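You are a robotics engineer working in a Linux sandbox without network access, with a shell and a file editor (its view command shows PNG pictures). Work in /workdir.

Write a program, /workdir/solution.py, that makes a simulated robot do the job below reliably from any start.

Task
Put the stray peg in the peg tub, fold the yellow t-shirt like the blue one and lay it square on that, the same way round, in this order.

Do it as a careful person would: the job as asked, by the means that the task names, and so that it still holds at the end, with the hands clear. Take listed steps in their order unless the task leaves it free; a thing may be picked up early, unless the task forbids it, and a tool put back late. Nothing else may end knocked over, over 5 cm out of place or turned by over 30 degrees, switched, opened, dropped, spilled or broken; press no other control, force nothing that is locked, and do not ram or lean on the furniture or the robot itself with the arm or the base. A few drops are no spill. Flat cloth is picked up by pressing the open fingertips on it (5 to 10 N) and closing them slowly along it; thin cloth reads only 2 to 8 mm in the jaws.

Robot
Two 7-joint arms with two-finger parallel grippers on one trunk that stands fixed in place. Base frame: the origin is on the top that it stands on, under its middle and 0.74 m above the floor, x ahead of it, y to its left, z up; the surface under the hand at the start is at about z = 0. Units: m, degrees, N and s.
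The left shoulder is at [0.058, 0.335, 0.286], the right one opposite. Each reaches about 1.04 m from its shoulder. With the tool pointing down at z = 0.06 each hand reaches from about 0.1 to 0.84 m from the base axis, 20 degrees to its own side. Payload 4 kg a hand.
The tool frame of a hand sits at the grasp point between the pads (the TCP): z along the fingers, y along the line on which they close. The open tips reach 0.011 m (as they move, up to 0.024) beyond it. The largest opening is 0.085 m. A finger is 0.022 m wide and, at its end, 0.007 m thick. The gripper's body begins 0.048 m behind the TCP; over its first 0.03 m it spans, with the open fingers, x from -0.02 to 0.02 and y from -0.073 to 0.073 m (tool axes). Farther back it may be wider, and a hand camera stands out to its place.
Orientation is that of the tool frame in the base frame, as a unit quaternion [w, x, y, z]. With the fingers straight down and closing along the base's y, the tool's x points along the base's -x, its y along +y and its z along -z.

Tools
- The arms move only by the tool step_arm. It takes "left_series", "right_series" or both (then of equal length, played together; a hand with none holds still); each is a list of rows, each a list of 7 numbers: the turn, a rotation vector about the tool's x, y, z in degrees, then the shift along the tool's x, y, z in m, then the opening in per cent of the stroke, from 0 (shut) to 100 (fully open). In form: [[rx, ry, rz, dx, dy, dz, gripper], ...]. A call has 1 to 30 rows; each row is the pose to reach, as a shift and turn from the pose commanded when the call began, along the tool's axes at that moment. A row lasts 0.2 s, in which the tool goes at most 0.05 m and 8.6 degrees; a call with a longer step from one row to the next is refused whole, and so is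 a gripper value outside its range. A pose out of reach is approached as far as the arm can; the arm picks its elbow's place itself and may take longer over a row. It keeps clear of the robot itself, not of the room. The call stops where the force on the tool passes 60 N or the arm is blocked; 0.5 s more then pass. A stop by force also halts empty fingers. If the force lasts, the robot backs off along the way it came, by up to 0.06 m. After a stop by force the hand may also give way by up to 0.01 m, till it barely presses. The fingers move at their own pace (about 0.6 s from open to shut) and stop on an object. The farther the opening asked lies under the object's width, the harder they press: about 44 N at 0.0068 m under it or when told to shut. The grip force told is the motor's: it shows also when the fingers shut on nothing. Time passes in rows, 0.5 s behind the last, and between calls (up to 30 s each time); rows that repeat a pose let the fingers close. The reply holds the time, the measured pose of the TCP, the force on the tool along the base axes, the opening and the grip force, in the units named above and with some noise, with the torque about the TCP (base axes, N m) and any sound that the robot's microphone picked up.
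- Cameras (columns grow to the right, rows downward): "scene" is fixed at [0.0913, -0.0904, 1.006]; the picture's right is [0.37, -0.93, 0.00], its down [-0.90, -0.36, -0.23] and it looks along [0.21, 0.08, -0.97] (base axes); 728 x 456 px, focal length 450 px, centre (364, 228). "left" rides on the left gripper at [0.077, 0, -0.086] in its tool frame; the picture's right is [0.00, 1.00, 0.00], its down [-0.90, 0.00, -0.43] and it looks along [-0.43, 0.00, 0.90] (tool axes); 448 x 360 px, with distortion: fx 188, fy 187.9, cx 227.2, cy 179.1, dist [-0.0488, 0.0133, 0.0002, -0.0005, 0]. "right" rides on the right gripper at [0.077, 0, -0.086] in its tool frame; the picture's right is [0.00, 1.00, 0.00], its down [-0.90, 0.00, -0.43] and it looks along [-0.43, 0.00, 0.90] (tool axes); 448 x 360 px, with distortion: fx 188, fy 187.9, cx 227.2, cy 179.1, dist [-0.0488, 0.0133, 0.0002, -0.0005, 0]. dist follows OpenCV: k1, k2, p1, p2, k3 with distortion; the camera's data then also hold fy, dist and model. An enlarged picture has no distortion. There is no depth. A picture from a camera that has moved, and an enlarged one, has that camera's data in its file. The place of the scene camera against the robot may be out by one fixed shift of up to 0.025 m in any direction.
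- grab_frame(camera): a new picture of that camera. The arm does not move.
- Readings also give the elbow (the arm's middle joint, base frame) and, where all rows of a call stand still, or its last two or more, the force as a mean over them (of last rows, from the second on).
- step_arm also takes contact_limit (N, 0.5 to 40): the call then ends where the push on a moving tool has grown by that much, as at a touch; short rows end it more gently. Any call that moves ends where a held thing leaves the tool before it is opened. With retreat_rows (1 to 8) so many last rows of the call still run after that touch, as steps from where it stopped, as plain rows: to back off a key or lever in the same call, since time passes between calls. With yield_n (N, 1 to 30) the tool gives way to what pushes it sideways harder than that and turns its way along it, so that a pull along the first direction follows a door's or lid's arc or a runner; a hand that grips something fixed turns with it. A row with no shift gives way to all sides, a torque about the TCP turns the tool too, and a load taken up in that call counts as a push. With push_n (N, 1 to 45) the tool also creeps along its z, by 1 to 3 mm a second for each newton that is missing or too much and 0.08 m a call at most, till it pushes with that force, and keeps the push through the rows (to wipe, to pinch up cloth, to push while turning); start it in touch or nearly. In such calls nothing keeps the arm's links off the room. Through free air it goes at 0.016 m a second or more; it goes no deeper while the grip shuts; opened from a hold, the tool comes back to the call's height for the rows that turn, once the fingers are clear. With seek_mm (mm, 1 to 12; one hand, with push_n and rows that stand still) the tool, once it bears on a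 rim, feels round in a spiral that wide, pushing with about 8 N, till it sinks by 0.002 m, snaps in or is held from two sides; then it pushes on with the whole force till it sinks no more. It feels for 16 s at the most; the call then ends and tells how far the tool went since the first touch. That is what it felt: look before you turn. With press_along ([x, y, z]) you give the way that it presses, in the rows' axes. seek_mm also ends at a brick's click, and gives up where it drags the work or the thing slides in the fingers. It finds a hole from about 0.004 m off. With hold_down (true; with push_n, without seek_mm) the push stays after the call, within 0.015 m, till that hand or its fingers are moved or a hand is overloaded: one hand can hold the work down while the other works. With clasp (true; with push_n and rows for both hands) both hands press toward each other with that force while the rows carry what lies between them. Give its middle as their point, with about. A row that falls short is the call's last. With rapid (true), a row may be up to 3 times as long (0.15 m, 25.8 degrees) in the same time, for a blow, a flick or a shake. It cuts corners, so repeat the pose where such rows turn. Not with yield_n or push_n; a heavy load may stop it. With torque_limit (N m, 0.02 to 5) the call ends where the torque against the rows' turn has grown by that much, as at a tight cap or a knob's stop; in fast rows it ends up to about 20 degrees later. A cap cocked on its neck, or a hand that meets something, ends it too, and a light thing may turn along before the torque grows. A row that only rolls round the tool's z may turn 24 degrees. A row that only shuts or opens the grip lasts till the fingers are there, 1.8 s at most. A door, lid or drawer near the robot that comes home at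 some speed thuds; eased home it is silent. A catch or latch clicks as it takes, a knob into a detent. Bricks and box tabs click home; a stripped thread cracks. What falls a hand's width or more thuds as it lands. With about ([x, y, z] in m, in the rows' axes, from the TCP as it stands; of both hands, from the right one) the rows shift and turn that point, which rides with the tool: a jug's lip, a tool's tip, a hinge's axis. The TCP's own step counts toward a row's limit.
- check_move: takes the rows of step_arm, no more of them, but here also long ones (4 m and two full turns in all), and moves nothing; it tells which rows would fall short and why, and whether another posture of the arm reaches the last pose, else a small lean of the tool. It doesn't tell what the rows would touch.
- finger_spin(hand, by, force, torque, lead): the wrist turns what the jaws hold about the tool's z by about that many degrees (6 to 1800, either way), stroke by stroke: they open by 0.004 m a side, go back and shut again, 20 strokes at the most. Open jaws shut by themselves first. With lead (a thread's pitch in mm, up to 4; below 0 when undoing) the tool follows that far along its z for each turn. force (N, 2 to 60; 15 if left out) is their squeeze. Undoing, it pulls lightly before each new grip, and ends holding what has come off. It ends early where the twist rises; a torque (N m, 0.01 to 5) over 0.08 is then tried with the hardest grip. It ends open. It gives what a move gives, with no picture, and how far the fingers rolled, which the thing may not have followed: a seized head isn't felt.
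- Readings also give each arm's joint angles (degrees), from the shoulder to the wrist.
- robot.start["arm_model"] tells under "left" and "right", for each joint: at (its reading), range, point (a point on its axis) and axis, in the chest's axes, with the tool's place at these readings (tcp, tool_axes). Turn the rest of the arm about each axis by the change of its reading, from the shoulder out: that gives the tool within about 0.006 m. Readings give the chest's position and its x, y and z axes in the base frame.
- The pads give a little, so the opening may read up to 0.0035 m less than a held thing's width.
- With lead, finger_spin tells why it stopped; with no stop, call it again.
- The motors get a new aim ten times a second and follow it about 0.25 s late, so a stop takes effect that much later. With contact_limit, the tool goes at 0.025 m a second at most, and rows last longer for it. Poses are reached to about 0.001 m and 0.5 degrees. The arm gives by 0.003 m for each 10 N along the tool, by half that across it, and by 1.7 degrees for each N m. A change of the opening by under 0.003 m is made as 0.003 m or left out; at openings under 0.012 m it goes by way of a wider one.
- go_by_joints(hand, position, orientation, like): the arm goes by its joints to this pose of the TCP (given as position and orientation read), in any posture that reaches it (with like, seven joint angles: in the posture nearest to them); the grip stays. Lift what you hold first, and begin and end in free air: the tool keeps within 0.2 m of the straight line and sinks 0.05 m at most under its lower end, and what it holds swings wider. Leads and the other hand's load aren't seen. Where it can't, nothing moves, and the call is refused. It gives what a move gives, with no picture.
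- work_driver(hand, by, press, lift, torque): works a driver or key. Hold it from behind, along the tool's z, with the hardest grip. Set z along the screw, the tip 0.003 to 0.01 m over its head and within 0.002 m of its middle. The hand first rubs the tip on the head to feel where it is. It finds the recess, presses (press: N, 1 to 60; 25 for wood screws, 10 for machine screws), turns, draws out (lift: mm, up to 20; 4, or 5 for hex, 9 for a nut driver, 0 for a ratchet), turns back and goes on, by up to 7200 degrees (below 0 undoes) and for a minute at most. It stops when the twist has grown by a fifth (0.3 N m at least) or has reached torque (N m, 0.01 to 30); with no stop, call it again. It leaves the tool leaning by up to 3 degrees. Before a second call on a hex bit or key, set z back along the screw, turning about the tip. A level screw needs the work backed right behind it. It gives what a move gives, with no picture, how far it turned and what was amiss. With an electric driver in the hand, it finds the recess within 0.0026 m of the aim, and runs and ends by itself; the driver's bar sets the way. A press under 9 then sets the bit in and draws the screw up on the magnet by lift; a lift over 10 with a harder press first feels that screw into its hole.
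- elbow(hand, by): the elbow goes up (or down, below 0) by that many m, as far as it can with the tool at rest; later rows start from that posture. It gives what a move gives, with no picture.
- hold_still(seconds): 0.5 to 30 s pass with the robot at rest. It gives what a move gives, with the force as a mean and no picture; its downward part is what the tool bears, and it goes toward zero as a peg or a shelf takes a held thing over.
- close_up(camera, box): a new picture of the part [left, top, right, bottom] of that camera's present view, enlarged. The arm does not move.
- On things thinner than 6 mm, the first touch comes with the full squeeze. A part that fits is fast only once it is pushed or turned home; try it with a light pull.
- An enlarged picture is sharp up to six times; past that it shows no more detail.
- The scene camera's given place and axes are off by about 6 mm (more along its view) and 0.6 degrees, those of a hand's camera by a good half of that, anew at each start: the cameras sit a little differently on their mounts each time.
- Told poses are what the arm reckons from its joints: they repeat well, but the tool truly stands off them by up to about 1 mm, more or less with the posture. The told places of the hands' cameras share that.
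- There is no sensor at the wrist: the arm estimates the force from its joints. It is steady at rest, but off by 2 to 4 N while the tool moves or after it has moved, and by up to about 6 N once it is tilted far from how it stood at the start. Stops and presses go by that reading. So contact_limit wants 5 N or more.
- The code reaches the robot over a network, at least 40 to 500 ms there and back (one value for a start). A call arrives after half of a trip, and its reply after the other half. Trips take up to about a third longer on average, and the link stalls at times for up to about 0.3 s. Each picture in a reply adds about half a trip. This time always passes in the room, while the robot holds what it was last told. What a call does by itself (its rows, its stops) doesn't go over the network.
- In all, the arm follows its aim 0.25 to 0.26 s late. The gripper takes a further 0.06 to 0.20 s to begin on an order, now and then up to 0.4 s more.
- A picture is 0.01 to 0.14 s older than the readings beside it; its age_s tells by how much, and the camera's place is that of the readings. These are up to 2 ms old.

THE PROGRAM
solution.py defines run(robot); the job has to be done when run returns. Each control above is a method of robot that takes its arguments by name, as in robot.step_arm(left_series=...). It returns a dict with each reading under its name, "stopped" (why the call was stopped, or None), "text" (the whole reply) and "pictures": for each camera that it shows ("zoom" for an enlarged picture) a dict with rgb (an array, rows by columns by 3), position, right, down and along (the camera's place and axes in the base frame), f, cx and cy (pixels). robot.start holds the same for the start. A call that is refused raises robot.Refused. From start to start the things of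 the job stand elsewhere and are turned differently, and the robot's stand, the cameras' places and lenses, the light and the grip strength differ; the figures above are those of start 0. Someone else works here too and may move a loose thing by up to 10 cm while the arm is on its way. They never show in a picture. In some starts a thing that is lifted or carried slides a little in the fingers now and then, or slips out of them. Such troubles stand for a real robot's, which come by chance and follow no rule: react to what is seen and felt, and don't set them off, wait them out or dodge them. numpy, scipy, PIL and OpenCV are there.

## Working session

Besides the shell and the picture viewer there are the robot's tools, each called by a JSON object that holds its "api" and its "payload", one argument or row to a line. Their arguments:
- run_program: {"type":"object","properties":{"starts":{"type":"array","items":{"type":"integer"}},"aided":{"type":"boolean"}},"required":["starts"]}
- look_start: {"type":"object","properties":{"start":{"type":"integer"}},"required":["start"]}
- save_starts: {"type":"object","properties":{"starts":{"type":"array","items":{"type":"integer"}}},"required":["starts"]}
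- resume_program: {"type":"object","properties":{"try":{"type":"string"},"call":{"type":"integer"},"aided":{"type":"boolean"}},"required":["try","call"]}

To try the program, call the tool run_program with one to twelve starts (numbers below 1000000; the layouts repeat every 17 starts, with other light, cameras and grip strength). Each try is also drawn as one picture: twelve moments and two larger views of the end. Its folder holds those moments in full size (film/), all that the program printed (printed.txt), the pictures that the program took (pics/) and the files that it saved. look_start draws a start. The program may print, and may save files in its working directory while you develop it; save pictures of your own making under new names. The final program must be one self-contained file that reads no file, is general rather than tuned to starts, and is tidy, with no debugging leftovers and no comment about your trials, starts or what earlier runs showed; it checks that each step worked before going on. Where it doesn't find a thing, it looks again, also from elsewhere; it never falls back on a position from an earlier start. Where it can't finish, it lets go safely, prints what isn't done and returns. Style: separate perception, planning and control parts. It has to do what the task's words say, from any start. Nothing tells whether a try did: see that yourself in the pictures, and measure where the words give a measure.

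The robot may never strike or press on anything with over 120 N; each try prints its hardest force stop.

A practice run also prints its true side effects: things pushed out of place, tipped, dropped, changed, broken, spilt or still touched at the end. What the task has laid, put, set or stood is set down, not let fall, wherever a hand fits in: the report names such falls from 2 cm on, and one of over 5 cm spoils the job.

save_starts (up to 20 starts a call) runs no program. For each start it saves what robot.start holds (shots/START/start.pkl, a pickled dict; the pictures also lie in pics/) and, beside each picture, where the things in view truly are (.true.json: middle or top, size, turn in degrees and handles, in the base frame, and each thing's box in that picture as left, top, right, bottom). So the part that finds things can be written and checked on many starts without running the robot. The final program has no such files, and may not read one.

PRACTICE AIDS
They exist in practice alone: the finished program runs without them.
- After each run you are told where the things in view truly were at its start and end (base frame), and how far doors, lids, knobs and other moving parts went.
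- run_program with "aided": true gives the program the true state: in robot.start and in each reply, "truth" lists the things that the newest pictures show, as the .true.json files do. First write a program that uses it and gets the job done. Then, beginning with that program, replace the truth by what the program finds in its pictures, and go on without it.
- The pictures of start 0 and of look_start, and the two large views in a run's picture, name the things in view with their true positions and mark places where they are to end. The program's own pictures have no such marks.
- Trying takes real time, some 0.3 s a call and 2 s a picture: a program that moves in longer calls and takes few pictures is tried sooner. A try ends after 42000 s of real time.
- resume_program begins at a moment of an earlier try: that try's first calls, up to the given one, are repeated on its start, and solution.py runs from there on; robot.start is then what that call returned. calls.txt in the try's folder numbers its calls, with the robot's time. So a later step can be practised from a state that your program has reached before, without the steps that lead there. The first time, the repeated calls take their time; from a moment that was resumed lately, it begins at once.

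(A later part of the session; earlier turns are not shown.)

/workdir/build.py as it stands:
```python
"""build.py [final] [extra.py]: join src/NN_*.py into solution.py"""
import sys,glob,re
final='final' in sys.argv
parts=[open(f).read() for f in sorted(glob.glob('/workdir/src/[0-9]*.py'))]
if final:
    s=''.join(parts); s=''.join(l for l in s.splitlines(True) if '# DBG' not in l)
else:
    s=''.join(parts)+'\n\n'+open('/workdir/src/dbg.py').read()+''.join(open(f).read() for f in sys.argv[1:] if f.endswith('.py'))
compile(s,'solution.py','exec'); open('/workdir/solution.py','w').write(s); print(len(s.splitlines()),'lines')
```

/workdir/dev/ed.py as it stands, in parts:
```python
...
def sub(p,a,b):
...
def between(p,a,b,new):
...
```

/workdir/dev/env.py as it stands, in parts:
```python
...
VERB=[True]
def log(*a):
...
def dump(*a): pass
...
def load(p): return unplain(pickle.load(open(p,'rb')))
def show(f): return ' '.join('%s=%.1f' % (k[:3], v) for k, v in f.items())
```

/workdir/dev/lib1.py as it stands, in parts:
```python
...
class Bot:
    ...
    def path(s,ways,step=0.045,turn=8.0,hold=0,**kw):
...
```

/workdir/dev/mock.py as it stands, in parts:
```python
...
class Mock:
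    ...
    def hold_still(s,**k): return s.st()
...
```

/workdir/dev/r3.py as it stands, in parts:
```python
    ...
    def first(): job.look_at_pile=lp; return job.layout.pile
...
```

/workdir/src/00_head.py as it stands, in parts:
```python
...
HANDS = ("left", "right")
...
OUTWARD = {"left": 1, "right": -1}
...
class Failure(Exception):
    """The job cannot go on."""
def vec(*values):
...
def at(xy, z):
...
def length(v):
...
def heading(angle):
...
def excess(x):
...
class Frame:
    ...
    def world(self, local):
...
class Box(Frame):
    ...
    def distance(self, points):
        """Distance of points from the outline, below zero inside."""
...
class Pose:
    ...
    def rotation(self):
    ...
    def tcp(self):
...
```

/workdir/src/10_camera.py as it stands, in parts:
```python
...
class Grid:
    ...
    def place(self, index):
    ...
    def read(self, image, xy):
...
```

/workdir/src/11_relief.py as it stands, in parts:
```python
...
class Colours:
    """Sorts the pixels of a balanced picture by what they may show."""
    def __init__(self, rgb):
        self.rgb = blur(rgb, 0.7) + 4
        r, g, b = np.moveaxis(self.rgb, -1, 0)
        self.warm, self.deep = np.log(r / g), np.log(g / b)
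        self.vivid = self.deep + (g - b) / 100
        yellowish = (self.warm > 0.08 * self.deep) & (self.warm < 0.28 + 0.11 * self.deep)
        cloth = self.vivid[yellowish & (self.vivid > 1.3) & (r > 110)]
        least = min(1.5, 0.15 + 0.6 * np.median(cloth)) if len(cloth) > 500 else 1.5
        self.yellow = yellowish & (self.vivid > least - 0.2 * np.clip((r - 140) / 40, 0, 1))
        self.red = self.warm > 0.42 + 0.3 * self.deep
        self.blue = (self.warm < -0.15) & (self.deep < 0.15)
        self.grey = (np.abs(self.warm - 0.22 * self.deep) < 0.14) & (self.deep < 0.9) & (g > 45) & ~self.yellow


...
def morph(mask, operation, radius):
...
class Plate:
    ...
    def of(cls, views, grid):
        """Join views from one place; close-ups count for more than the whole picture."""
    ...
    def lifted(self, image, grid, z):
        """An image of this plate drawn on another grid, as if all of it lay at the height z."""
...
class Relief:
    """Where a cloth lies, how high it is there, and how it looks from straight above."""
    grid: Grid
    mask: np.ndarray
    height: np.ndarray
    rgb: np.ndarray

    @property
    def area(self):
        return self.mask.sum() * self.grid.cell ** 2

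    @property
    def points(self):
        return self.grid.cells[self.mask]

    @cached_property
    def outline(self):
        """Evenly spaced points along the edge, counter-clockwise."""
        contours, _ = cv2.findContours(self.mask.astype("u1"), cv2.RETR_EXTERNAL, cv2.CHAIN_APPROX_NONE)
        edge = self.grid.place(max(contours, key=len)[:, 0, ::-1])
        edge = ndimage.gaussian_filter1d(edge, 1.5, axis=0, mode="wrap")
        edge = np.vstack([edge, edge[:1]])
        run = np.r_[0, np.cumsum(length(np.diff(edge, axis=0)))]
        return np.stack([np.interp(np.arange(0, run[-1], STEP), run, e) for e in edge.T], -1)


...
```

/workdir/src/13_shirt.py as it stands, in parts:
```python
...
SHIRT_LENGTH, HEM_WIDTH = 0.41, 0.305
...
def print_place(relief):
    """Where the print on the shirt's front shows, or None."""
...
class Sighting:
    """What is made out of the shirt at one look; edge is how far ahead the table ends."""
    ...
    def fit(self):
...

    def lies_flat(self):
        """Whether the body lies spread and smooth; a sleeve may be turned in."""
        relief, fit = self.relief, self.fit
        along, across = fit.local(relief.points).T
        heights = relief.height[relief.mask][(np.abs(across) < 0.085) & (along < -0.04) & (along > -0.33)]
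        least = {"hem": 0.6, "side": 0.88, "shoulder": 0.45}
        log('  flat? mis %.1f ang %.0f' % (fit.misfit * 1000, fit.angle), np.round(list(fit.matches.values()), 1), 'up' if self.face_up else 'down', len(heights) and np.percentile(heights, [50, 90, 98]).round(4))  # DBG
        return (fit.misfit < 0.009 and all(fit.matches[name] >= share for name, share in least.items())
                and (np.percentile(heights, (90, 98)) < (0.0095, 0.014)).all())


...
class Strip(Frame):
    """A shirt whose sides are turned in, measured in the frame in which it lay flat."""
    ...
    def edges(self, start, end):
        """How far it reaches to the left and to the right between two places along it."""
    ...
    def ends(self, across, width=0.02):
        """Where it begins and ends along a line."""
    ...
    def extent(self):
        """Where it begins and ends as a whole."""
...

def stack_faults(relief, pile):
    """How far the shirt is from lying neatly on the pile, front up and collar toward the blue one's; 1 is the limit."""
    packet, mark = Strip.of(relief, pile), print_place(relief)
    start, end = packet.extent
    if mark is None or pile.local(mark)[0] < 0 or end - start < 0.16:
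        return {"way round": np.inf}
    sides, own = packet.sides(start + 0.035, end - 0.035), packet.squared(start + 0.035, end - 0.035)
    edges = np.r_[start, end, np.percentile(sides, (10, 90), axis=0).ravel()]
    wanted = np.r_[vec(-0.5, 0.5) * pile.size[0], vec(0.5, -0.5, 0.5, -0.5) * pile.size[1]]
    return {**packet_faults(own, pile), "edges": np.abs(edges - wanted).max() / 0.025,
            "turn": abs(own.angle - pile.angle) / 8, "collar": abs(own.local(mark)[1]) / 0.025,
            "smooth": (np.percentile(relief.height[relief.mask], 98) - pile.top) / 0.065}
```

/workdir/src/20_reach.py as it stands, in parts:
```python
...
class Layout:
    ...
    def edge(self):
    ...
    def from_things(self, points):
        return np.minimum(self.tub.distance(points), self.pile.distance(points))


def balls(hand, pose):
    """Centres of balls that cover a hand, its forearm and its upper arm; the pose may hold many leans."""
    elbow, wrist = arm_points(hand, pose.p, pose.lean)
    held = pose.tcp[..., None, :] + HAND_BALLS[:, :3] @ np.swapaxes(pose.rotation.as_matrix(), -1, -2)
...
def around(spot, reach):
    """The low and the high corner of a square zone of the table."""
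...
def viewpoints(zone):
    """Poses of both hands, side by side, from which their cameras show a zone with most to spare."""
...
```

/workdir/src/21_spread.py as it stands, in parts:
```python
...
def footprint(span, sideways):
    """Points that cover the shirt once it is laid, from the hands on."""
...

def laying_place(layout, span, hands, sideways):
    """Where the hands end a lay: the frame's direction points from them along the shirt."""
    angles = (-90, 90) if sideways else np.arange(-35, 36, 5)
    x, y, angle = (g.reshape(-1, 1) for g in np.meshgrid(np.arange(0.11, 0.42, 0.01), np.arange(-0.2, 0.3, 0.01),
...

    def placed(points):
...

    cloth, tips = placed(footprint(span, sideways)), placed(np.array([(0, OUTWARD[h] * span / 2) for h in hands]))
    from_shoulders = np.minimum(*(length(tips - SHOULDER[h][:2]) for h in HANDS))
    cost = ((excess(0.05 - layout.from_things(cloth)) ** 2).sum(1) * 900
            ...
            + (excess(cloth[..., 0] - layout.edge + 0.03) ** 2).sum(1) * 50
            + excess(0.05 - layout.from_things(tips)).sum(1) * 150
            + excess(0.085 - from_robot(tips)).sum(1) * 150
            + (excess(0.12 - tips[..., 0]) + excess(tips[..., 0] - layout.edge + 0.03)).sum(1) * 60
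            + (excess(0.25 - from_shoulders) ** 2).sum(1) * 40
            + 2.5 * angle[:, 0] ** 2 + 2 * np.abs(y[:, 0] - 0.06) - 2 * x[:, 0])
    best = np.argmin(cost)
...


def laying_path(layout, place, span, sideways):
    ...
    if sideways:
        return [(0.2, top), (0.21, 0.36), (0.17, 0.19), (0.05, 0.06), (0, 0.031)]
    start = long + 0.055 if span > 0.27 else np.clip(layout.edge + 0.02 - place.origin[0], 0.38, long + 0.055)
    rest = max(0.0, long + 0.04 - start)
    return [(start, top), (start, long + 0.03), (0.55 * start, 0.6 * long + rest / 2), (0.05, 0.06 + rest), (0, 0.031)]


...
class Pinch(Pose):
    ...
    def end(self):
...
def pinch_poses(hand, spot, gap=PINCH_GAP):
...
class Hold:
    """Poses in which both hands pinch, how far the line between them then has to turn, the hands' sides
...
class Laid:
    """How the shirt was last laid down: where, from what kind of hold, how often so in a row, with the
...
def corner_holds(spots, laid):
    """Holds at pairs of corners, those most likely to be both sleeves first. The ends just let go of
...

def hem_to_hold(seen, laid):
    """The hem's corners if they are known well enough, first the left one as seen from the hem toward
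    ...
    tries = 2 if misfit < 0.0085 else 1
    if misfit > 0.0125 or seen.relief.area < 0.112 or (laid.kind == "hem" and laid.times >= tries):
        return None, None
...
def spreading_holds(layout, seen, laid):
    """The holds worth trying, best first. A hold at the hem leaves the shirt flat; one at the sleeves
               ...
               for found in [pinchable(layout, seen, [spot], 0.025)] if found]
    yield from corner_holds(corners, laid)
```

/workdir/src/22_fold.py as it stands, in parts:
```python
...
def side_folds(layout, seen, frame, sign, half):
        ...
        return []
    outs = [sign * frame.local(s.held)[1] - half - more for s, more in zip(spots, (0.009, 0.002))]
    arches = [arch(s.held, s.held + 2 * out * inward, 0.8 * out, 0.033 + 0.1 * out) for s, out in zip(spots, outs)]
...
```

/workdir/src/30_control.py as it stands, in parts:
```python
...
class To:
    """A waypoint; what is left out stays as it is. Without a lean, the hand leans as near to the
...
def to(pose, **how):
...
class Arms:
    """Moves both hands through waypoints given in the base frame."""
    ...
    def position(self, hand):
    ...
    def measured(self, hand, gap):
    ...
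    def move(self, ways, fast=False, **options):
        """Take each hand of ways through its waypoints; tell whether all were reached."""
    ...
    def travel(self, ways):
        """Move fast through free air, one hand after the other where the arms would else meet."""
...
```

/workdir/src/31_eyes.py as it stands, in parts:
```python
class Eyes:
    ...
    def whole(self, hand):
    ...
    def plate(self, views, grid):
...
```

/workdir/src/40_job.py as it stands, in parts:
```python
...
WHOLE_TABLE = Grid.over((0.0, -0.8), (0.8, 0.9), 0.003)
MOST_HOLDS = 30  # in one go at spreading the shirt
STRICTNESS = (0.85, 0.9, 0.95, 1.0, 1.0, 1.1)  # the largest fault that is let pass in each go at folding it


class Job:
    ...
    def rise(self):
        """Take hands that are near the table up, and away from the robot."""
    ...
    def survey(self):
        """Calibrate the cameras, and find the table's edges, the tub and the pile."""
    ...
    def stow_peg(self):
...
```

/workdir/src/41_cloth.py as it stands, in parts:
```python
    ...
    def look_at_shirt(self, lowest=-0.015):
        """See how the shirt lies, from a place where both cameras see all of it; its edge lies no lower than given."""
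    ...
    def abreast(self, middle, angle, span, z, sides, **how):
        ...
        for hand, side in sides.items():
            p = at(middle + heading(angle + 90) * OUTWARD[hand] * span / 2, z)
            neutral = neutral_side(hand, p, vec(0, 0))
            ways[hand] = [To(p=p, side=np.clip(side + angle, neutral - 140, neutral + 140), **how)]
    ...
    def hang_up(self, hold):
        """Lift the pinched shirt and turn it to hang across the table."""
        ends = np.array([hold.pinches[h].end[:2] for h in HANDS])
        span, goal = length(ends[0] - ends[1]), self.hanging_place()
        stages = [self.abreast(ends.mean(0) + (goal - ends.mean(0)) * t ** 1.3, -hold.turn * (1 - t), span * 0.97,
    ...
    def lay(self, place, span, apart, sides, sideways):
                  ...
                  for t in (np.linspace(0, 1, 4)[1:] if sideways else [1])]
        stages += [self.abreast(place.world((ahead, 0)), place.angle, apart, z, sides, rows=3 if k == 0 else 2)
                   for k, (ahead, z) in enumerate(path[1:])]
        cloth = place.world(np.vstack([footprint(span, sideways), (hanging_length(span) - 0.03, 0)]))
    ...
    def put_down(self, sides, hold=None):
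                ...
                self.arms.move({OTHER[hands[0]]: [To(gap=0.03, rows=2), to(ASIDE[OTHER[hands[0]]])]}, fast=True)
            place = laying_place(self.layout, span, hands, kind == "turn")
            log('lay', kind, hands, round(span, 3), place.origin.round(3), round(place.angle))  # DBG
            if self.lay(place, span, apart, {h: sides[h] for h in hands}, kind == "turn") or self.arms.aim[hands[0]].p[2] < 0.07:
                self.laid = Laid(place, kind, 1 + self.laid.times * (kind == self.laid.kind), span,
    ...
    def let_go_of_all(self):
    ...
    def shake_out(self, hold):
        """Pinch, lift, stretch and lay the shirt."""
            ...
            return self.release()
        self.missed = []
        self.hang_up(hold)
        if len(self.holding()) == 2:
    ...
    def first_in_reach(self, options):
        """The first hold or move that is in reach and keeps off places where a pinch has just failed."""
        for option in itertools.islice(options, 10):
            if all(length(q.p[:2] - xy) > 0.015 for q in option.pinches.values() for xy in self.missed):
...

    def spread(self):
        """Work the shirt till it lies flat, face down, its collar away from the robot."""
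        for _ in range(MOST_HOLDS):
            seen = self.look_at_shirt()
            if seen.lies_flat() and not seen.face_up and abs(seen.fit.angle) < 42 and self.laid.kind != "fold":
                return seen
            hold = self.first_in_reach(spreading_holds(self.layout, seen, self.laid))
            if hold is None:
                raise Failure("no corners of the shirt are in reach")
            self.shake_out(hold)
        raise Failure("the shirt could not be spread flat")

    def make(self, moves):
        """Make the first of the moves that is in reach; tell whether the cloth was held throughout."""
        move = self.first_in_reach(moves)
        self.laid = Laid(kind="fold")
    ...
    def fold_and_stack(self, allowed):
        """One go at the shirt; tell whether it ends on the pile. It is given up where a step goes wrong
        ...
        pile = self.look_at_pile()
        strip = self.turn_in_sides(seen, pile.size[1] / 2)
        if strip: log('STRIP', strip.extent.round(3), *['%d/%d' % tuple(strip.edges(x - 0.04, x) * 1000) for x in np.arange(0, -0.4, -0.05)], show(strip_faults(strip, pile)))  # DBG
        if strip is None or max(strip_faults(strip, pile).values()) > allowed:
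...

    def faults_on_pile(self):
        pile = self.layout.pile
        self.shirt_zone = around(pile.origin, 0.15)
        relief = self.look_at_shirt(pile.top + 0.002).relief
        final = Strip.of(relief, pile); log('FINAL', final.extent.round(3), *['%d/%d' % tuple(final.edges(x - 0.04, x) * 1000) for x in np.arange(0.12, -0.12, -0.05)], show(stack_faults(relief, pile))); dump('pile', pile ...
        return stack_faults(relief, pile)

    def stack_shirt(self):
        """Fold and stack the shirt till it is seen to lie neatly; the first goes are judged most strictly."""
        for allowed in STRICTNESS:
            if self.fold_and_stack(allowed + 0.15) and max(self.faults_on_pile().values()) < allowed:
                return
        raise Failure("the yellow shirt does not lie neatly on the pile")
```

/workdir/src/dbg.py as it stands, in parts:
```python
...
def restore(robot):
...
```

View /workdir/pics/a.png

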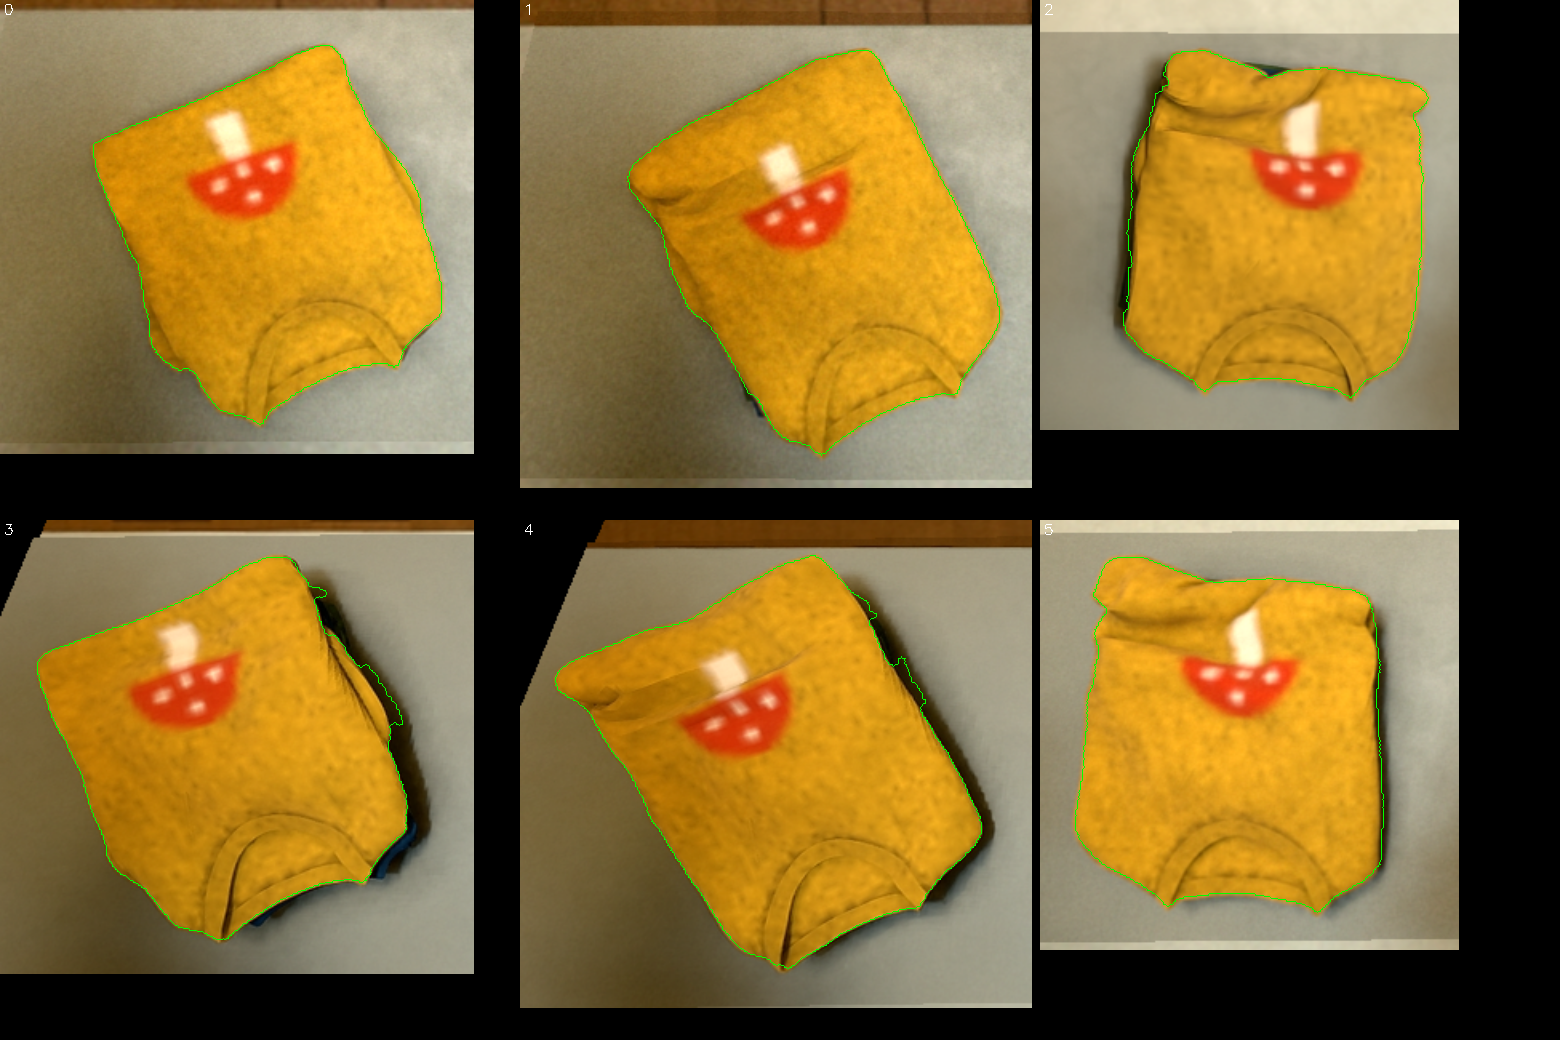

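```bash
cd /workdir/dev && cat > /tmp/p.py <<'EOF'
from ed import *
f='11_relief.py'
sub(f,"(self.warm < 0.28 + 0.11 * self.deep)\n        cloth","(self.warm < 0.28 + 0.11 * self.deep) & (r > 42)\n        cloth")
f='22_fold.py'
sub(f,"zip(spots, (0.009, 0.002))","zip(spots, (0.008, -0.005))")
f='13_shirt.py'
sub(f,'''    def lies_flat(self):''','''    @cached_property
    def cuffed(self):
        """Whether the hem of a shirt that is spread out is turned up along its edge."""
        band = self.fit.world(np.dstack(np.meshgrid(np.arange(-0.04, 0.04, 0.003) - SHIRT_LENGTH, np.linspace(-0.11, 0.11, 15))))
        heights = self.relief.grid.read(self.relief.height * morph(self.relief.mask, cv2.MORPH_ERODE, 2), band)
        return np.median(np.sort(heights)[:, -3]) > 0.0095

    def lies_flat(self):''')
sub(f,"'up' if self.face_up else 'down',","'up' if self.face_up else 'down', 'CUFF' * int(self.cuffed),")
sub(f,"(0.0095, 0.014)).all())","(0.0095, 0.015)).all() and not self.cuffed)")
sub(f,'''def stack_faults(relief, pile):
    """How far the shirt is from lying neatly on the pile, front up and collar toward the blue one's; 1 is the limit."""
    packet, mark = Strip.of(relief, pile), print_place(relief)
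''','''def stray_blue(plates, pile):
    """The area of blue cloth that shows well outside the place where the pile was measured."""
    grid = plates[0].grid
    away = np.abs(pile.distance(grid.cells) - 0.12) < 0.1
    return min((away & (p.lifted(Colours(p.rgb).blue & p.seen, grid, 0.03) > 0.5)).sum() for p in plates) * grid.cell ** 2


def stack_faults(relief, pile):
    """How far the shirt is from lying neatly on the pile, front up and collar toward the blue one's; 1 is the limit."""
    relief = replace(relief, mask=morph(relief.mask, cv2.MORPH_OPEN, 0.004 / relief.grid.cell))
    packet, mark = Strip.of(relief, pile), print_place(relief)
''')
f='21_spread.py'
sub(f,'''def laying_place(layout, span, hands, sideways):
    """Where the hands end a lay: the frame's direction points from them along the shirt."""''','''def laying_place(layout, span, hands, sideways, wish):
    """Where the hands end a lay, as near to the wished y and direction as there is room; the frame's
    direction points from them along the shirt."""''')
sub(f,'''    cloth, tips = placed(footprint(span, sideways)), placed(np.array([(0, OUTWARD[h] * span / 2) for h in hands]))
''','''    cloth = placed(footprint(span, sideways))
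    tips, arriving = (placed(np.array([(ahead, OUTWARD[h] * span / 2) for h in hands])) for ahead in (0, 0.045))
''')
sub(f,'''            + excess(0.05 - layout.from_things(tips)).sum(1) * 150
''','''            + excess(cloth[..., 0].max(1) - layout.edge + 0.01) * 40 * (span > 0.4)
            + excess(0.05 - layout.from_things(tips)).sum(1) * 150
            + excess(0.04 - layout.from_things(arriving)).sum(1) * 60
''')
sub(f,"2.5 * angle[:, 0] ** 2 + 2 * np.abs(y[:, 0] - 0.06)","2.5 * (angle[:, 0] - np.radians(wish[1]) * (not sideways)) ** 2 + 2 * np.abs(y[:, 0] - wish[0])")
sub(f,"(0.05, 0.06), (0, 0.031)]","(0.05, 0.06), (0.025, 0.046), (0, 0.031)]")
sub(f,"(0.05, 0.06 + rest), (0, 0.031)]","\n            (0.05, 0.06 + rest), (0.025, 0.046 + rest / 2), (0, 0.031)]")
sub(f,"rest / 2), \n","rest / 2),\n")
sub(f,'''    if misfit > 0.0125 or seen.relief.area < 0.112 or (laid.kind == "hem" and laid.times >= tries):''','''    if misfit > 0.0125 or seen.relief.area < 0.112 or seen.cuffed or (laid.kind == "hem" and laid.times >= tries):''')
sub(f,'''def hem_to_hold(''','''def single_holds(spots):
    """Holds with one hand, for a shirt that lies where both have no room; the easiest first."""
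    ways = [(cost, hand, q) for spot in spots for hand in HANDS for cost, q in pinch_poses(hand, spot)]
    return [Hold({hand: q}, 0.0, {hand: 0.0}, cost, {hand: 0.0}) for cost, hand, q in sorted(ways, key=lambda way: way[0])]


def hem_to_hold(''')
sub(f,"    yield from corner_holds(corners, laid)\n","    yield from corner_holds(corners, laid)\n    yield from single_holds(corners)\n")
f='20_reach.py'
sub(f,'''self.pile.distance(points))
''','''self.pile.distance(points))

    def lowest(self, xy):
        """How low a closed hand may go at a place."""
        return 0.08 if self.from_things(xy) < 0.035 else 0.0
''')
f='41_cloth.py'
sub(f,'''            p = at(middle + heading(angle + 90) * OUTWARD[hand] * span / 2, z)
''','''            xy = middle + heading(angle + 90) * OUTWARD[hand] * span / 2
            p = at(xy, max(z, self.layout.lowest(xy)))
''')
sub(f,"hold.pinches[h].end[:2] for h in HANDS])","q.end[:2] for q in hold.pinches.values()])")
sub(f,"length(ends[0] - ends[1])","length(ends[0] - ends[-1])")
sub(f,"rows=3 if k == 0 else 2)\n                   for k, (ahead, z) in enumerate(path[1:])]","rows=rows)\n                   for (ahead, z), rows in zip(path[1:], (3, 2, 2, 1, 1))]")
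sub(f,'''hands, kind == "turn")\n''','''hands, kind == "turn", self.wish)\n''')
sub(f,"self.arms.aim[hands[0]].p[2] < 0.07","self.arms.aim[hands[0]].p[2] < 0.085")
sub(f,"itertools.islice(options, 10)","itertools.islice(options, 16)")
between(f,"    def spread(self):","    def make(",'''    def spread(self):
        """Work the shirt till it lies flat, face down, its collar away from the robot."""
        while self.holds < MOST_HOLDS:
            seen = self.look_at_shirt()
            if seen.lies_flat() and not seen.face_up and abs(seen.fit.angle) < 42 and self.laid.kind != "fold":
                return seen
            self.holds += 1
            hold = self.first_in_reach(spreading_holds(self.layout, seen, self.laid))
            if hold is None:
                self.missed, self.laid = [], Laid()
            else:
                self.shake_out(hold)
        raise Failure("the yellow shirt could not be spread flat")

''')
sub(f,"pile.size[1] / 2)\n        if strip:","pile.size[1] / 2 - 0.001)\n        if strip:")
between(f,"    def faults_on_pile(","",'''    def faults_on_pile(self):
        """How far the shirt is from lying neatly on the pile, which may have been moved meanwhile."""
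        pile = self.layout.pile
        self.shirt_zone = around(pile.origin, 0.15)
        relief = self.look_at_shirt(pile.top + 0.002).relief
        plates = [self.eyes.plate([self.eyes.whole(h)], WHOLE_TABLE) for h in HANDS]
        final = Strip.of(relief, pile); log('FINAL', final.extent.round(3), *['%d/%d' % tuple(final.edges(x - 0.04, x) * 1000) for x in np.arange(0.12, -0.12, -0.05)], show(stack_faults(relief, pile)), 'blue %.1f' % (stray_blue(plates, pile) / 0.0005)); dump('pile', pile)  # DBG
        return {**stack_faults(relief, pile), "pile moved": stray_blue(plates, pile) / 0.0005}

    def stack_shirt(self):
        """Fold and stack the shirt till it is seen to lie neatly; the first goes are judged most strictly."""
        for allowed, self.wish in zip(STRICTNESS, itertools.cycle(WISHES)):
            if self.fold_and_stack(allowed + 0.15) and max(self.faults_on_pile().values()) < allowed:
                return
        raise Failure("the yellow shirt does not lie neatly on the pile")

    def retire(self):
        """Set down whatever is still held, and take the hands up and clear."""
        self.let_go_of_all()
        self.rise()
        self.arms.travel({h: [to(q)] for h, q in viewpoints(around((0.4, 0.1), 0.22)).items()})


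def run(robot):
    job = Job(robot)
    left_to_do = ["put the peg in the tub", "fold the yellow t-shirt and lay it on the blue one"]
    try:
        job.survey()
        job.stow_peg()
        left_to_do.pop(0)
        job.stack_shirt()
        left_to_do.pop(0)
    except (Failure, robot.Refused) as trouble:
        print(f"Not done: {'; '.join(left_to_do)} ({trouble}).")
    else:
        print("Done: the peg is in the tub and the yellow t-shirt lies folded on the blue one.")
    job.retire()
''')
f='40_job.py'
sub(f,"MOST_HOLDS = 30  # in one go at spreading the shirt","MOST_HOLDS = 60  # at spreading the shirt, in all")
sub(f,"in each go at folding it\n","in each go at folding it\nWISHES = ((0.06, 0), (0.14, -8), (0.02, 10))  # the y and the direction at which it is best laid, go by go\n")
sub(f,"        self.missed = []\n","        self.wish = WISHES[0]\n        self.missed = []\n        self.holds = 0\n")
sub('41_cloth.py',"        for allowed, self.wish in zip(STRICTNESS, itertools.cycle(WISHES)):\n","        for allowed, wish in zip(STRICTNESS, itertools.cycle(WISHES)):\n            self.wish = wish\n")
EOF
PYTHONPATH=. python3 /tmp/p.py; cat > t40.py <<'EOF'
from see import *
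import re
VERB[0]=False
for d in sorted(glob.glob('/workdir/runs/029_*'))+sorted(glob.glob('/workdir/runs/03[678]_*')):
    o=[]
    for f in sorted(glob.glob(d+'/look*.pkl')):
        L=load(f); R=L['relief']
        if R.area<.115: continue
        s=Sighting(R,L['layout'].edge)
        if s.fit.misfit>.0125: continue
        band = s.fit.world(np.dstack(np.meshgrid(np.arange(-0.04, 0.04, 0.003) - SHIRT_LENGTH, np.linspace(-0.11, 0.11, 15))))
        h=R.grid.read(R.height*morph(R.mask,cv2.MORPH_ERODE,2),band)
        o.append('%s:%s m%.1f c%.1f%s'%(f[-6:-4],L['laid'].kind,s.fit.misfit*1000,np.median(np.sort(h)[:,-3])*1000,'*'*int(s.lies_flat())))
    print(d[-11:],*o)
EOF
python3 t40.py; cat t15.py
```

```text
029_start58
029_start59 05:hem m5.3 c5.5*
029_start60 05:hem m8.0 c14.2
029_start61 05:hem m5.6 c14.0
029_start62 10:corners m8.4 c6.4
029_start63 05:hem m6.2 c12.4
029_start64 08:hem m8.6 c13.2 10:hem m12.1 c12.1
029_start65 03:corners m5.7 c8.8* 04:corners m5.7 c9.9 05:hem m5.1 c13.4 06:hem m3.7 c11.4
029_start66 04:corners m8.4 c4.8 06:hem m6.0 c11.8
029_start67 05:hem m10.2 c0.0 07:hem m7.7 c12.1 09:hem m7.4 c12.8
029_start68 04:hem m7.0 c5.7 05:hem m11.1 c13.3 07:hem m8.8 c12.4 08:hem m9.7 c12.3 10:hem m7.7 c10.6
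029_start69 05:corners m9.4 c5.6 06:hem m6.2 c7.4 09:hem m9.9 c20.7
036_start67 01:hem m4.0 c7.8*
037_start63 01:hem m6.0 c5.0*
038_start63 01:hem m4.7 c5.0*
from mock import *
import time
d=load('/workdir/runs/026_start29/look09.pkl'); S=Sighting(d['relief'],d['layout'].edge); R=Mock(); job=Job(R); job.layout=d['layout']
def cut(f):
    m=S.relief.mask&f(*np.moveaxis(S.fit.local(S.relief.grid.cells),-1,0)); return Sighting(replace(S.relief,mask=m),S.edge)
pre=[Sighting(load('/workdir/runs/026_start29/look%02d.pkl'%k)['relief'],S.edge) for k in range(1,9)]
looks=iter(pre+[S,cut(lambda a,c:c<.092),cut(lambda a,c:abs(c)<.094),cut(lambda a,c:(abs(c)<.094)&(a>-.22)),S])
job.look_at_shirt=lambda *a:next(looks); job.look_at_pile=lambda:Box(vec(.442,.259),18.4,vec(.2264,.1867),.0436)
t=time.time()
print(job.fold_and_stack(5),R.t,time.time()-t)
print(job.faults_on_pile())
```

```bash
cd /workdir/dev && sed -i 's/\[:, -3\]) > 0.0095/[:, -3]) > 0.0098/' ../src/13_shirt.py && sed -i '$d' t15.py && python3 t15.py 2>&1 | tail -8 | cut -c1-200; python3 mkstate.py 040:67.5; cat > r4.py <<'EOF'
MOST_HOLDS=2
def run(robot):
    job,s=restore(robot); job.laid=Laid(kind='fold')
    log(job.faults_on_pile())
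    try: job.spread()
    except Failure as f: log(f)
    job.look_at_shirt(); job.retire()
    log('done')
EOF
cd ..; python3 build.py dev/r4.py
```

```text
               ^^^^^^^^^^^^^
  File "/workdir/solution.py", line 1970, in spread
    strip = Strip.of(seen.relief, frame).by_open_side(1)
               ^^^^^^^^^^^^^^^^^^^^
  File "/workdir/dev/t15.py", line 8, in <lambda>
    job.look_at_shirt=lambda *a:next(looks); job.look_at_pile=lambda:Box(vec(.442,.259),18.4,vec(.2264,.1867),.0436)
                                ~~~~^^^^^^^
StopIteration
040:67.5 try 040_start67 call 149 time 281.4
2148 lines
```

```bash
cd /workdir/dev && sed -i 's/^t=time.time()/t=time.time(); S.lies_flat=lambda:True/' t15.py && python3 t15.py 2>&1 | grep -v '^  \[' | tail -12 | cut -c1-200
```

```text
PLAN corners {'left': ([0.468, 0.112], -52, [0.0, 0.0]), 'right': ([0.133, -0.114], 70, [-4.0, -12.0])} [0.5 0.8] 56 0.26
lay corners ['left', 'right'] 0.508 [ 0.17 -0.09] 10
PLAN move {'left': ([0.496, 0.102], -20, [0.0, -0.0]), 'right': ([0.188, 0.189], 160, [-12.0, 6.0])} [] 0 0.32
HALF wider 11 shift -9.0 -1.6 [ 0.097 -0.151]
PLAN move {'left': ([0.091, -0.114], -22, [-1.0, 0.0]), 'right': ([0.35, -0.272], -22, [-6.0, 0.0])} [] 0 0.28
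  in turn [-0.081, -0.089, 0.023]
STRIP [-0.427  0.005] 94/-93 94/-93 94/-93 94/-93 93/-94 93/-94 93/-95 92/-95 wid=0.0 sid=0.1 hem=0.0
PLAN move {'left': ([0.151, 0.113], 69, [-18.0, 0.0]), 'right': ([0.116, -0.011], 9, [-12.0, 0.0])} [] 0 2.12
  in turn [0.002, 0.03, -0.061]
PACKET 0.3 [-0.22   0.005] 94/-93 93/-93 94/-93 93/-94 93/-94 len=0.0 wid=0.0 sid=0.0 squ=0.0
PLAN move {'left': ([0.341, 0.048], 69, [-6.0, -12.0]), 'right': ([0.285, -0.1], 69, [0.0, -6.0])} [] 0 1.3
True 159.69999999999996 29.749928951263428
```

{"api": "resume_program", "payload": {
  "try": "040_start67",
  "call": 149,
  "aided": true
}}

```text
start 67: the program ran to its end; ended at 354 s after 44 calls; force stops 0; side effects: none; picture: runs/041_start67/film.png
truly, at the start (base frame, m): stray peg middle [0.293, -0.005, 0.005], turned -109.0 degrees; peg tub top [0.39, -0.185, 0.004], turned 95.0 degrees; yellow t-shirt middle [0.357, 0.214, 0.022], its own corners (two of the hem, then the upper outer ends) [[0.408, 0.227, 0.005], [0.391, 0.216, 0.002], [0.313, 0.265, 0.001], [0.452, 0.148, 0.001]], the middle of its top edge [0.316, 0.163, 0.002], 23% lying open; peg tub middle [0.39, -0.185, 0.02], turned 95.0 degrees; folded blue t-shirt middle [0.394, 0.488, 0.031], turned 110.0 degrees; folded green t-shirt middle [0.392, 0.495, 0.01], turned 108.0 degrees
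truly, at the end (base frame, m): stray peg middle [0.39, -0.183, 0.009], turned -84.0 degrees; peg tub top [0.39, -0.185, 0.004], turned 95.0 degrees; yellow t-shirt middle [0.342, 0.087, 0.006], its own corners (two of the hem, then the upper outer ends) [[0.393, -0.116, 0.012], [0.171, -0.066, 0.002], [0.154, 0.201, 0.006], [0.595, 0.082, 0.006]], the middle of its top edge [0.402, 0.261, 0.002], 80% lying open
```

```bash
cd /workdir/dev; cut -c1-210 ../runs/041*/log.txt | head -24;  python3 see.py 041:67 1 9 330
```

```text
RESUME 040:67.5 281.4
  [284.0 308s] | l [0.38 0.45 0.48] s0 l[0. 0.] d[ 0. -0. -1.] g85.1 F[-0.5, -1.3, -1.7] e0.35 | r [0.34  0.15  0.419] s0 l[6. 0.] d[ 0. -0. -1.] g85.1 F[-0.7, 1.6, 0.0] e-0.11
LOOK 1 area 0.042 open 0.31 floor [ 0.0004  0.001  -0.004 ]
FINAL [-0.109  0.126] 98/-88 98/-99 102/-103 100/-99 81/-88 len=0.2 wid=0.2 sid=0.4 squ=0.3 edg=0.5 tur=0.3 col=0.1 smo=0.5 blue 0.0
{'length': np.float64(0.17703526333349928), 'width': np.float64(0.24333570437180874), 'sides': np.float64(0.409514713884591), 'square': np.float64(0.2817194718423908), 'edges': np.float64(0.5211685556579376), '
  [288.2 313s] | l [0.38 0.45 0.48] s0 l[0. 0.] d[ 0. -0. -0.] g85.1 F[-0.4, -1.3, -1.8] e0.35 | r [0.34  0.15  0.419] s0 l[6. 0.] d[ 0. -0. -1.] g85.1 F[-0.7, 1.8, 0.0] e-0.11
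LOOK 2 area 0.044 open 0.31 floor [ 0.0004  0.001  -0.004 ]
  flat? mis 18.9 ang -62 [0.8 0.5 0.3 0. ] up CUFF [0.0673 0.0725 0.0743]
PLAN corners {'left': ([0.284, 0.516], 77, [0.0, -2.0]), 'right': ([0.525, 0.459], 67, [16.0, 36.0])} [0.5 0.2] -77 1.38
  [294.1 320s] | l [0.284 0.519 0.127] s77 l[ 0. -2.] d[0. 1. 1.] g45.2 F[0.8, -0.1, -1.5] e0.40 | r [0.51  0.425 0.112] s67 l[16. 36.] d[ 1.  0. -1.] g45.2 F[-2.2, -0.8, 0.5] e-0.03
  [296.7 350s] | l [0.306 0.512 0.069] s77 l[ 0. -2.] d[0. 1. 0.] g2.1 F[-2.1, -0.9, 2.0] e0.44 | r [0.509 0.468 0.073] s67 l[16. 36.] d[5. 0. 5.] g2.1 F[1.3, -1.0, 4.3] e0.00
  [301.4 399s] | l [0.419 0.239 0.46 ] s0 l[0. 0.] d[-1. -0. -0.] g2.1 F[0.3, -1.6, -1.3] e0.34 | r [0.421 0.042 0.46 ] s-10 l[4. 4.] d[ 1.  1. -0.] g1.5 F[-1.1, 0.9, -1.7] e-0.20
  [304.7 423s] | l [0.42  0.288 0.46 ] s-0 l[-0. -0.] d[0. 0. 0.] g2.5 F[-0.8, -3.4, -1.5] e0.34 | r [ 0.42  -0.008  0.46 ] s-10 l[3. 3.] d[0. 0. 0.] g2.1 F[-1.9, 4.4, 0.2] e-0.23
HELD span 0.296 [2.5, 2.1] {'left': [42, 40, 19, 32, 7], 'right': [26, 36, 37, 18, 26]}
lay corners ['left', 'right'] 0.284 [0.18 0.05] 15
  [311.8 477s] | l [0.147 0.188 0.03 ] s15 l[-8. 18.] d[ 4.  1. -1.] g2.1 F[0.7, -4.0, 1.0] e0.14 | r [ 0.217 -0.093  0.034] s5 l[-4. -4.] d[ 0. -5.  3.] g2.1 F[0.5, 4.8, 0.5] e-0.15
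  [314.6 495s] | l [0.12  0.184 0.092] s15 l[-8. 18.] d[ 1.  3. -1.] g21.3 F[1.8, -0.4, -0.2] e0.20 | r [ 0.192 -0.101  0.095] s5 l[-4. -4.] d[-1. -7.  2.] g20.7 F[-1.2, 0.1, -0.6] e-0.21
  [315.8 496s] | l [0.201 0.184 0.169] s15 l[-8. 18.] d[ 1.  3. -1.] g21.3 F[-2.2, 0.0, 0.0] e0.26 | r [ 0.199 -0.1    0.172] s5 l[-4. -4.] d[-1. -6.  2.] g20.7 F[-0.8, -0.2, -2.0] e-0.27
  [318.9 498s] | l [0.38  0.269 0.479] s0 l[0. 0.] d[ 0.  2. -1.] g84.7 F[-2.0, -0.5, -0.3] e0.33 | r [ 0.34  -0.033  0.541] s0 l[ 4. 12.] d[ 0. -1.  1.] g85.1 F[-2.3, -1.1, -0.2] e-0.29
LOOK 3 area 0.093 open 0.66 floor [-0.0038  0.0013  0.0003]
  flat? mis 18.6 ang 148 [0.7 0.5 0.  0.1] up  [0.0098 0.0194 0.0252]
PLAN corners {'left': ([0.312, 0.247], -34, [-8.0, 6.0]), 'right': ([0.528, 0.096], 107, [0.0, 0.0])} [0.7 0.2] -55 0.21
  [324.9 505s] | l [0.322 0.245 0.082] s-34 l[-8.  6.] d[ 2.  4. -1.] g44.8 F[-0.7, -0.4, -0.1] e0.26 | r [0.529 0.089 0.082] s107 l[0. 0.] d[ 1. -7. -1.] g45.2 F[-1.2, -1.3, 1.2] e-0.15
  [327.4 519s] | l [0.302 0.234 0.027] s-34 l[-8.  6.] d[3. 5. 2.] g4.0 F[0.2, 0.0, 5.1] e0.23 | r [0.509 0.081 0.026] s107 l[0. 0.] d[ 2. -8.  1.] g2.9 F[2.1, 1.5, 5.1] e-0.14
```

View /workdir/pics/a.png

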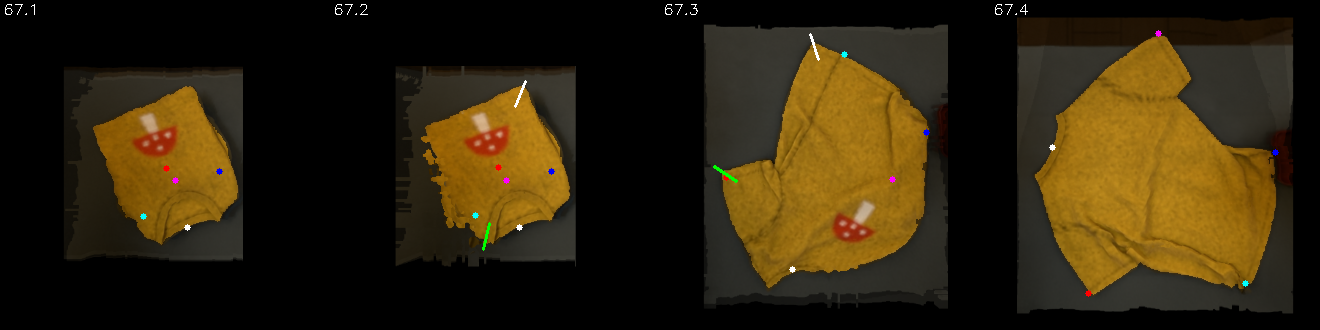

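```bash
cd /workdir && cat > dev/r5.py <<'EOF'
def run(robot):
    A=Arms(robot)
    def rep(n):
        log(n,*[(h[0],np.round((A.position(h)-A.aim[h].p)*1000,1),(A.measured(h,0).rotation*A.aim[h].rotation.inv()).as_rotvec(degrees=True).round(2)) for h in HANDS])
    rep('start')
    def tour():
        for k,(x,z,s,fast) in enumerate(((.36,.48,0,1),(.3,.14,60,1),(.45,.14,-40,0),(.36,.48,0,1))):
            A.move({h:[To(p=vec(x,.05+.17*OUTWARD[h],z),side=s)] for h in HANDS},fast=fast); rep('move')
            if k in (0,1): A.state=robot.hold_still(seconds=.5); rep('  still')
    tour()
    A.move({'right':[To(p=vec(.2,-.25,.06),gap=0,lean=vec(0,-25))]}); A.move({'right':[To(p=vec(.2,-.25,.01),lean=vec(0,-25))]},contact_limit=6); log(A.state['text']); log(A.aim['right'])
    A.move({'right':[To(p=vec(.2,-.25,.06),lean=vec(0,-25))]}); rep('up')
    tour()
    for h in HANDS:
        a=A.aim[h]; A.state=robot.go_by_joints(hand=h,position=a.tcp.tolist(),orientation=np.roll(a.rotation.as_quat(),1).tolist(),like=list(A.state[h+'_joint angles'])); rep('joints'); log(A.state['time'])
    tour()
EOF
python3 build.py dev/r5.py
```

```text
2156 lines
```

{"api": "run_program", "payload": {
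  "starts": [0],
  "aided": true
}}

```text
start 0: the program ran to its end; ended at 45 s after 24 calls; force stops 0; side effects: none; picture: runs/042_start0/film.png
truly, at the start (base frame, m): stray peg middle [0.174, -0.027, 0.005], turned 8.0 degrees; peg tub top [0.484, -0.132, 0.004], turned 73.0 degrees; yellow t-shirt middle [0.357, 0.125, 0.022], its own corners (two of the hem, then the upper outer ends) [[0.407, 0.113, 0.005], [0.387, 0.111, 0.002], [0.341, 0.191, 0.001], [0.409, 0.022, 0.001]], the middle of its top edge [0.296, 0.1, 0.002], 23% lying open; peg tub middle [0.484, -0.132, 0.02], turned 73.0 degrees; folded blue t-shirt middle [0.257, 0.454, 0.031], turned 88.0 degrees; folded green t-shirt middle [0.258, 0.465, 0.01], turned 86.0 degrees
truly, at the end (base frame, m): stray peg middle [0.174, -0.027, 0.005], turned 8.0 degrees; peg tub top [0.484, -0.132, 0.004], turned 73.0 degrees; yellow t-shirt middle [0.357, 0.125, 0.022], its own corners (two of the hem, then the upper outer ends) [[0.407, 0.113, 0.005], [0.387, 0.111, 0.002], [0.341, 0.191, 0.001], [0.409, 0.022, 0.001]], the middle of its top edge [0.296, 0.1, 0.002], 23% lying open
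```

```bash
cd /workdir && grep -vE '^  \[|^left_|^right_|^chest|^time|^(left|right) joints' runs/042*/log.txt | sed 's/array//g' | cut -c1-330
```

```text
start ('l', ([0., 0., 0.]), ([0., 0., 0.])) ('r', ([0., 0., 0.]), ([0., 0., 0.]))
move ('l', ([-0.4, -0. ,  0.3]), ([ 0.  , -0.23, -0.11])) ('r', ([-0.7,  0.4, -0.1]), ([-0.05, -0.34, -0.01]))
  still ('l', ([-0.2,  0.1, -0.2]), ([ 0.  , -0.11, -0.34])) ('r', ([-0.6,  0.2, -0.3]), ([-0.17, -0.23,  0.23]))
move ('l', ([-0.1,  0.4, -0.1]), ([0.36, 0.07, 0.  ])) ('r', ([-1. , -0. , -0.2]), ([-0.06,  0.1 ,  0.  ]))
  still ('l', ([0.2, 0.2, 0.2]), ([ 0.31, -0.08, -0.1 ])) ('r', ([-0.8, -0. ,  0. ]), ([-0.1 , -0.06, -0.1 ]))
move ('l', ([0.1, 0.3, 0.2]), ([-0.11,  0.04, -0.13])) ('r', ([ 0.1, -0.4,  0.2]), ([0.04, 0.11, 0.12]))
move ('l', ([-0.3,  0.3,  0.5]), ([-0.  , -0.34, -0.23])) ('r', ([-0.3,  0.3, -0.1]), ([-0.05, -0.23, -0.  ]))
stopped in row 2 (right hand): the force on the tool changed by as much as was asked; the commanded pose now lies on the row's line, as far along as the tool got
Pose(p=([ 0.2001    , -0.24993912,  0.0235    ]), side=np.float64(1.4210854715202004e-14), lean=([  0.       , -24.9581436]), gap=0)
up ('l', ([0. , 0.4, 0.2]), ([-0.  , -0.11, -0.23])) ('r', ([-0.7, -0.4,  0.2]), ([ 0.18, -0.  , -0.  ]))
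move ('l', ([0. , 0.3, 0.2]), ([ 0.11, -0.11, -0.23])) ('r', ([-1.2,  0.6,  0.4]), ([-0.17, -0.01,  0.34]))
  still ('l', ([-0.1,  0.3,  0.3]), ([ 0.  , -0.11, -0.23])) ('r', ([-0.7,  0.4,  0. ]), ([-0.17,  0.11,  0.35]))
move ('l', ([ 0. ,  0.8, -0.1]), ([0.04, 0.16, 0.  ])) ('r', ([-0.1,  0.3, -0.8]), ([-0.31,  0.08,  0.1 ]))
  still ('l', ([0.5, 0.7, 0.1]), ([ 0.1 ,  0.06, -0.16])) ('r', ([-0. ,  0.3, -0.5]), ([-0.21,  0.14,  0.  ]))
move ('l', ([ 0.6, -0.2,  0.4]), ([ 0.04,  0.11, -0.24])) ('r', ([ 0.2,  0.3, -0.3]), ([0.08, 0.22, 0.23]))
move ('l', ([-0.9,  0.4,  0.4]), ([-0.11, -0.23, -0.11])) ('r', ([-0.3, -0.1, -0.3]), ([-0.17, -0.11, -0.12]))
joints ('l', ([ 0.2, -0. ,  0.2]), ([-0.11, -0.11,  0.  ])) ('r', ([-0.3,  0.1, -0.7]), ([-0.17,  0.  , -0.23]))
33.2
joints ('l', ([ 0.1, -0. ,  0.3]), ([-0.11, -0.11,  0.  ])) ('r', ([-0.4,  0.2,  0.4]), ([-0.17,  0.  , -0.23]))
34.2
move ('l', ([0.1, 0.1, 0.2]), ([-0.11, -0.11,  0.  ])) ('r', ([-0.4,  0.2,  0.2]), ([-0.17,  0.  , -0.11]))
  still ('l', ([0.1, 0.1, 0.2]), ([-0.11, -0.11,  0.  ])) ('r', ([-0.5,  0.2,  0.2]), ([-0.17,  0.  , -0.11]))
move ('l', ([ 0.1, -0.2,  0.2]), ([0.1 , 0.06, 0.  ])) ('r', ([ 0.2, -0.2, -0.1]), ([ 0.06, -0.1 ,  0.1 ]))
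  still ('l', ([ 0. , -0.1,  0.4]), ([ 0. , -0. , -0.1])) ('r', ([-0.4, -0.1,  0.1]), ([ 0.21, -0.14,  0.  ]))
move ('l', ([-0.1,  0.4,  0.1]), ([ 0.08,  0.22, -0.13])) ('r', ([ 0.2, -0.4,  0. ]), ([0.04, 0.11, 0.01]))
move ('l', ([-0.3, -0.8,  0.1]), ([ 0.  , -0.11, -0.  ])) ('r', ([-0.4, -0.1, -0.3]), ([-0.05, -0.34, -0.24]))
```

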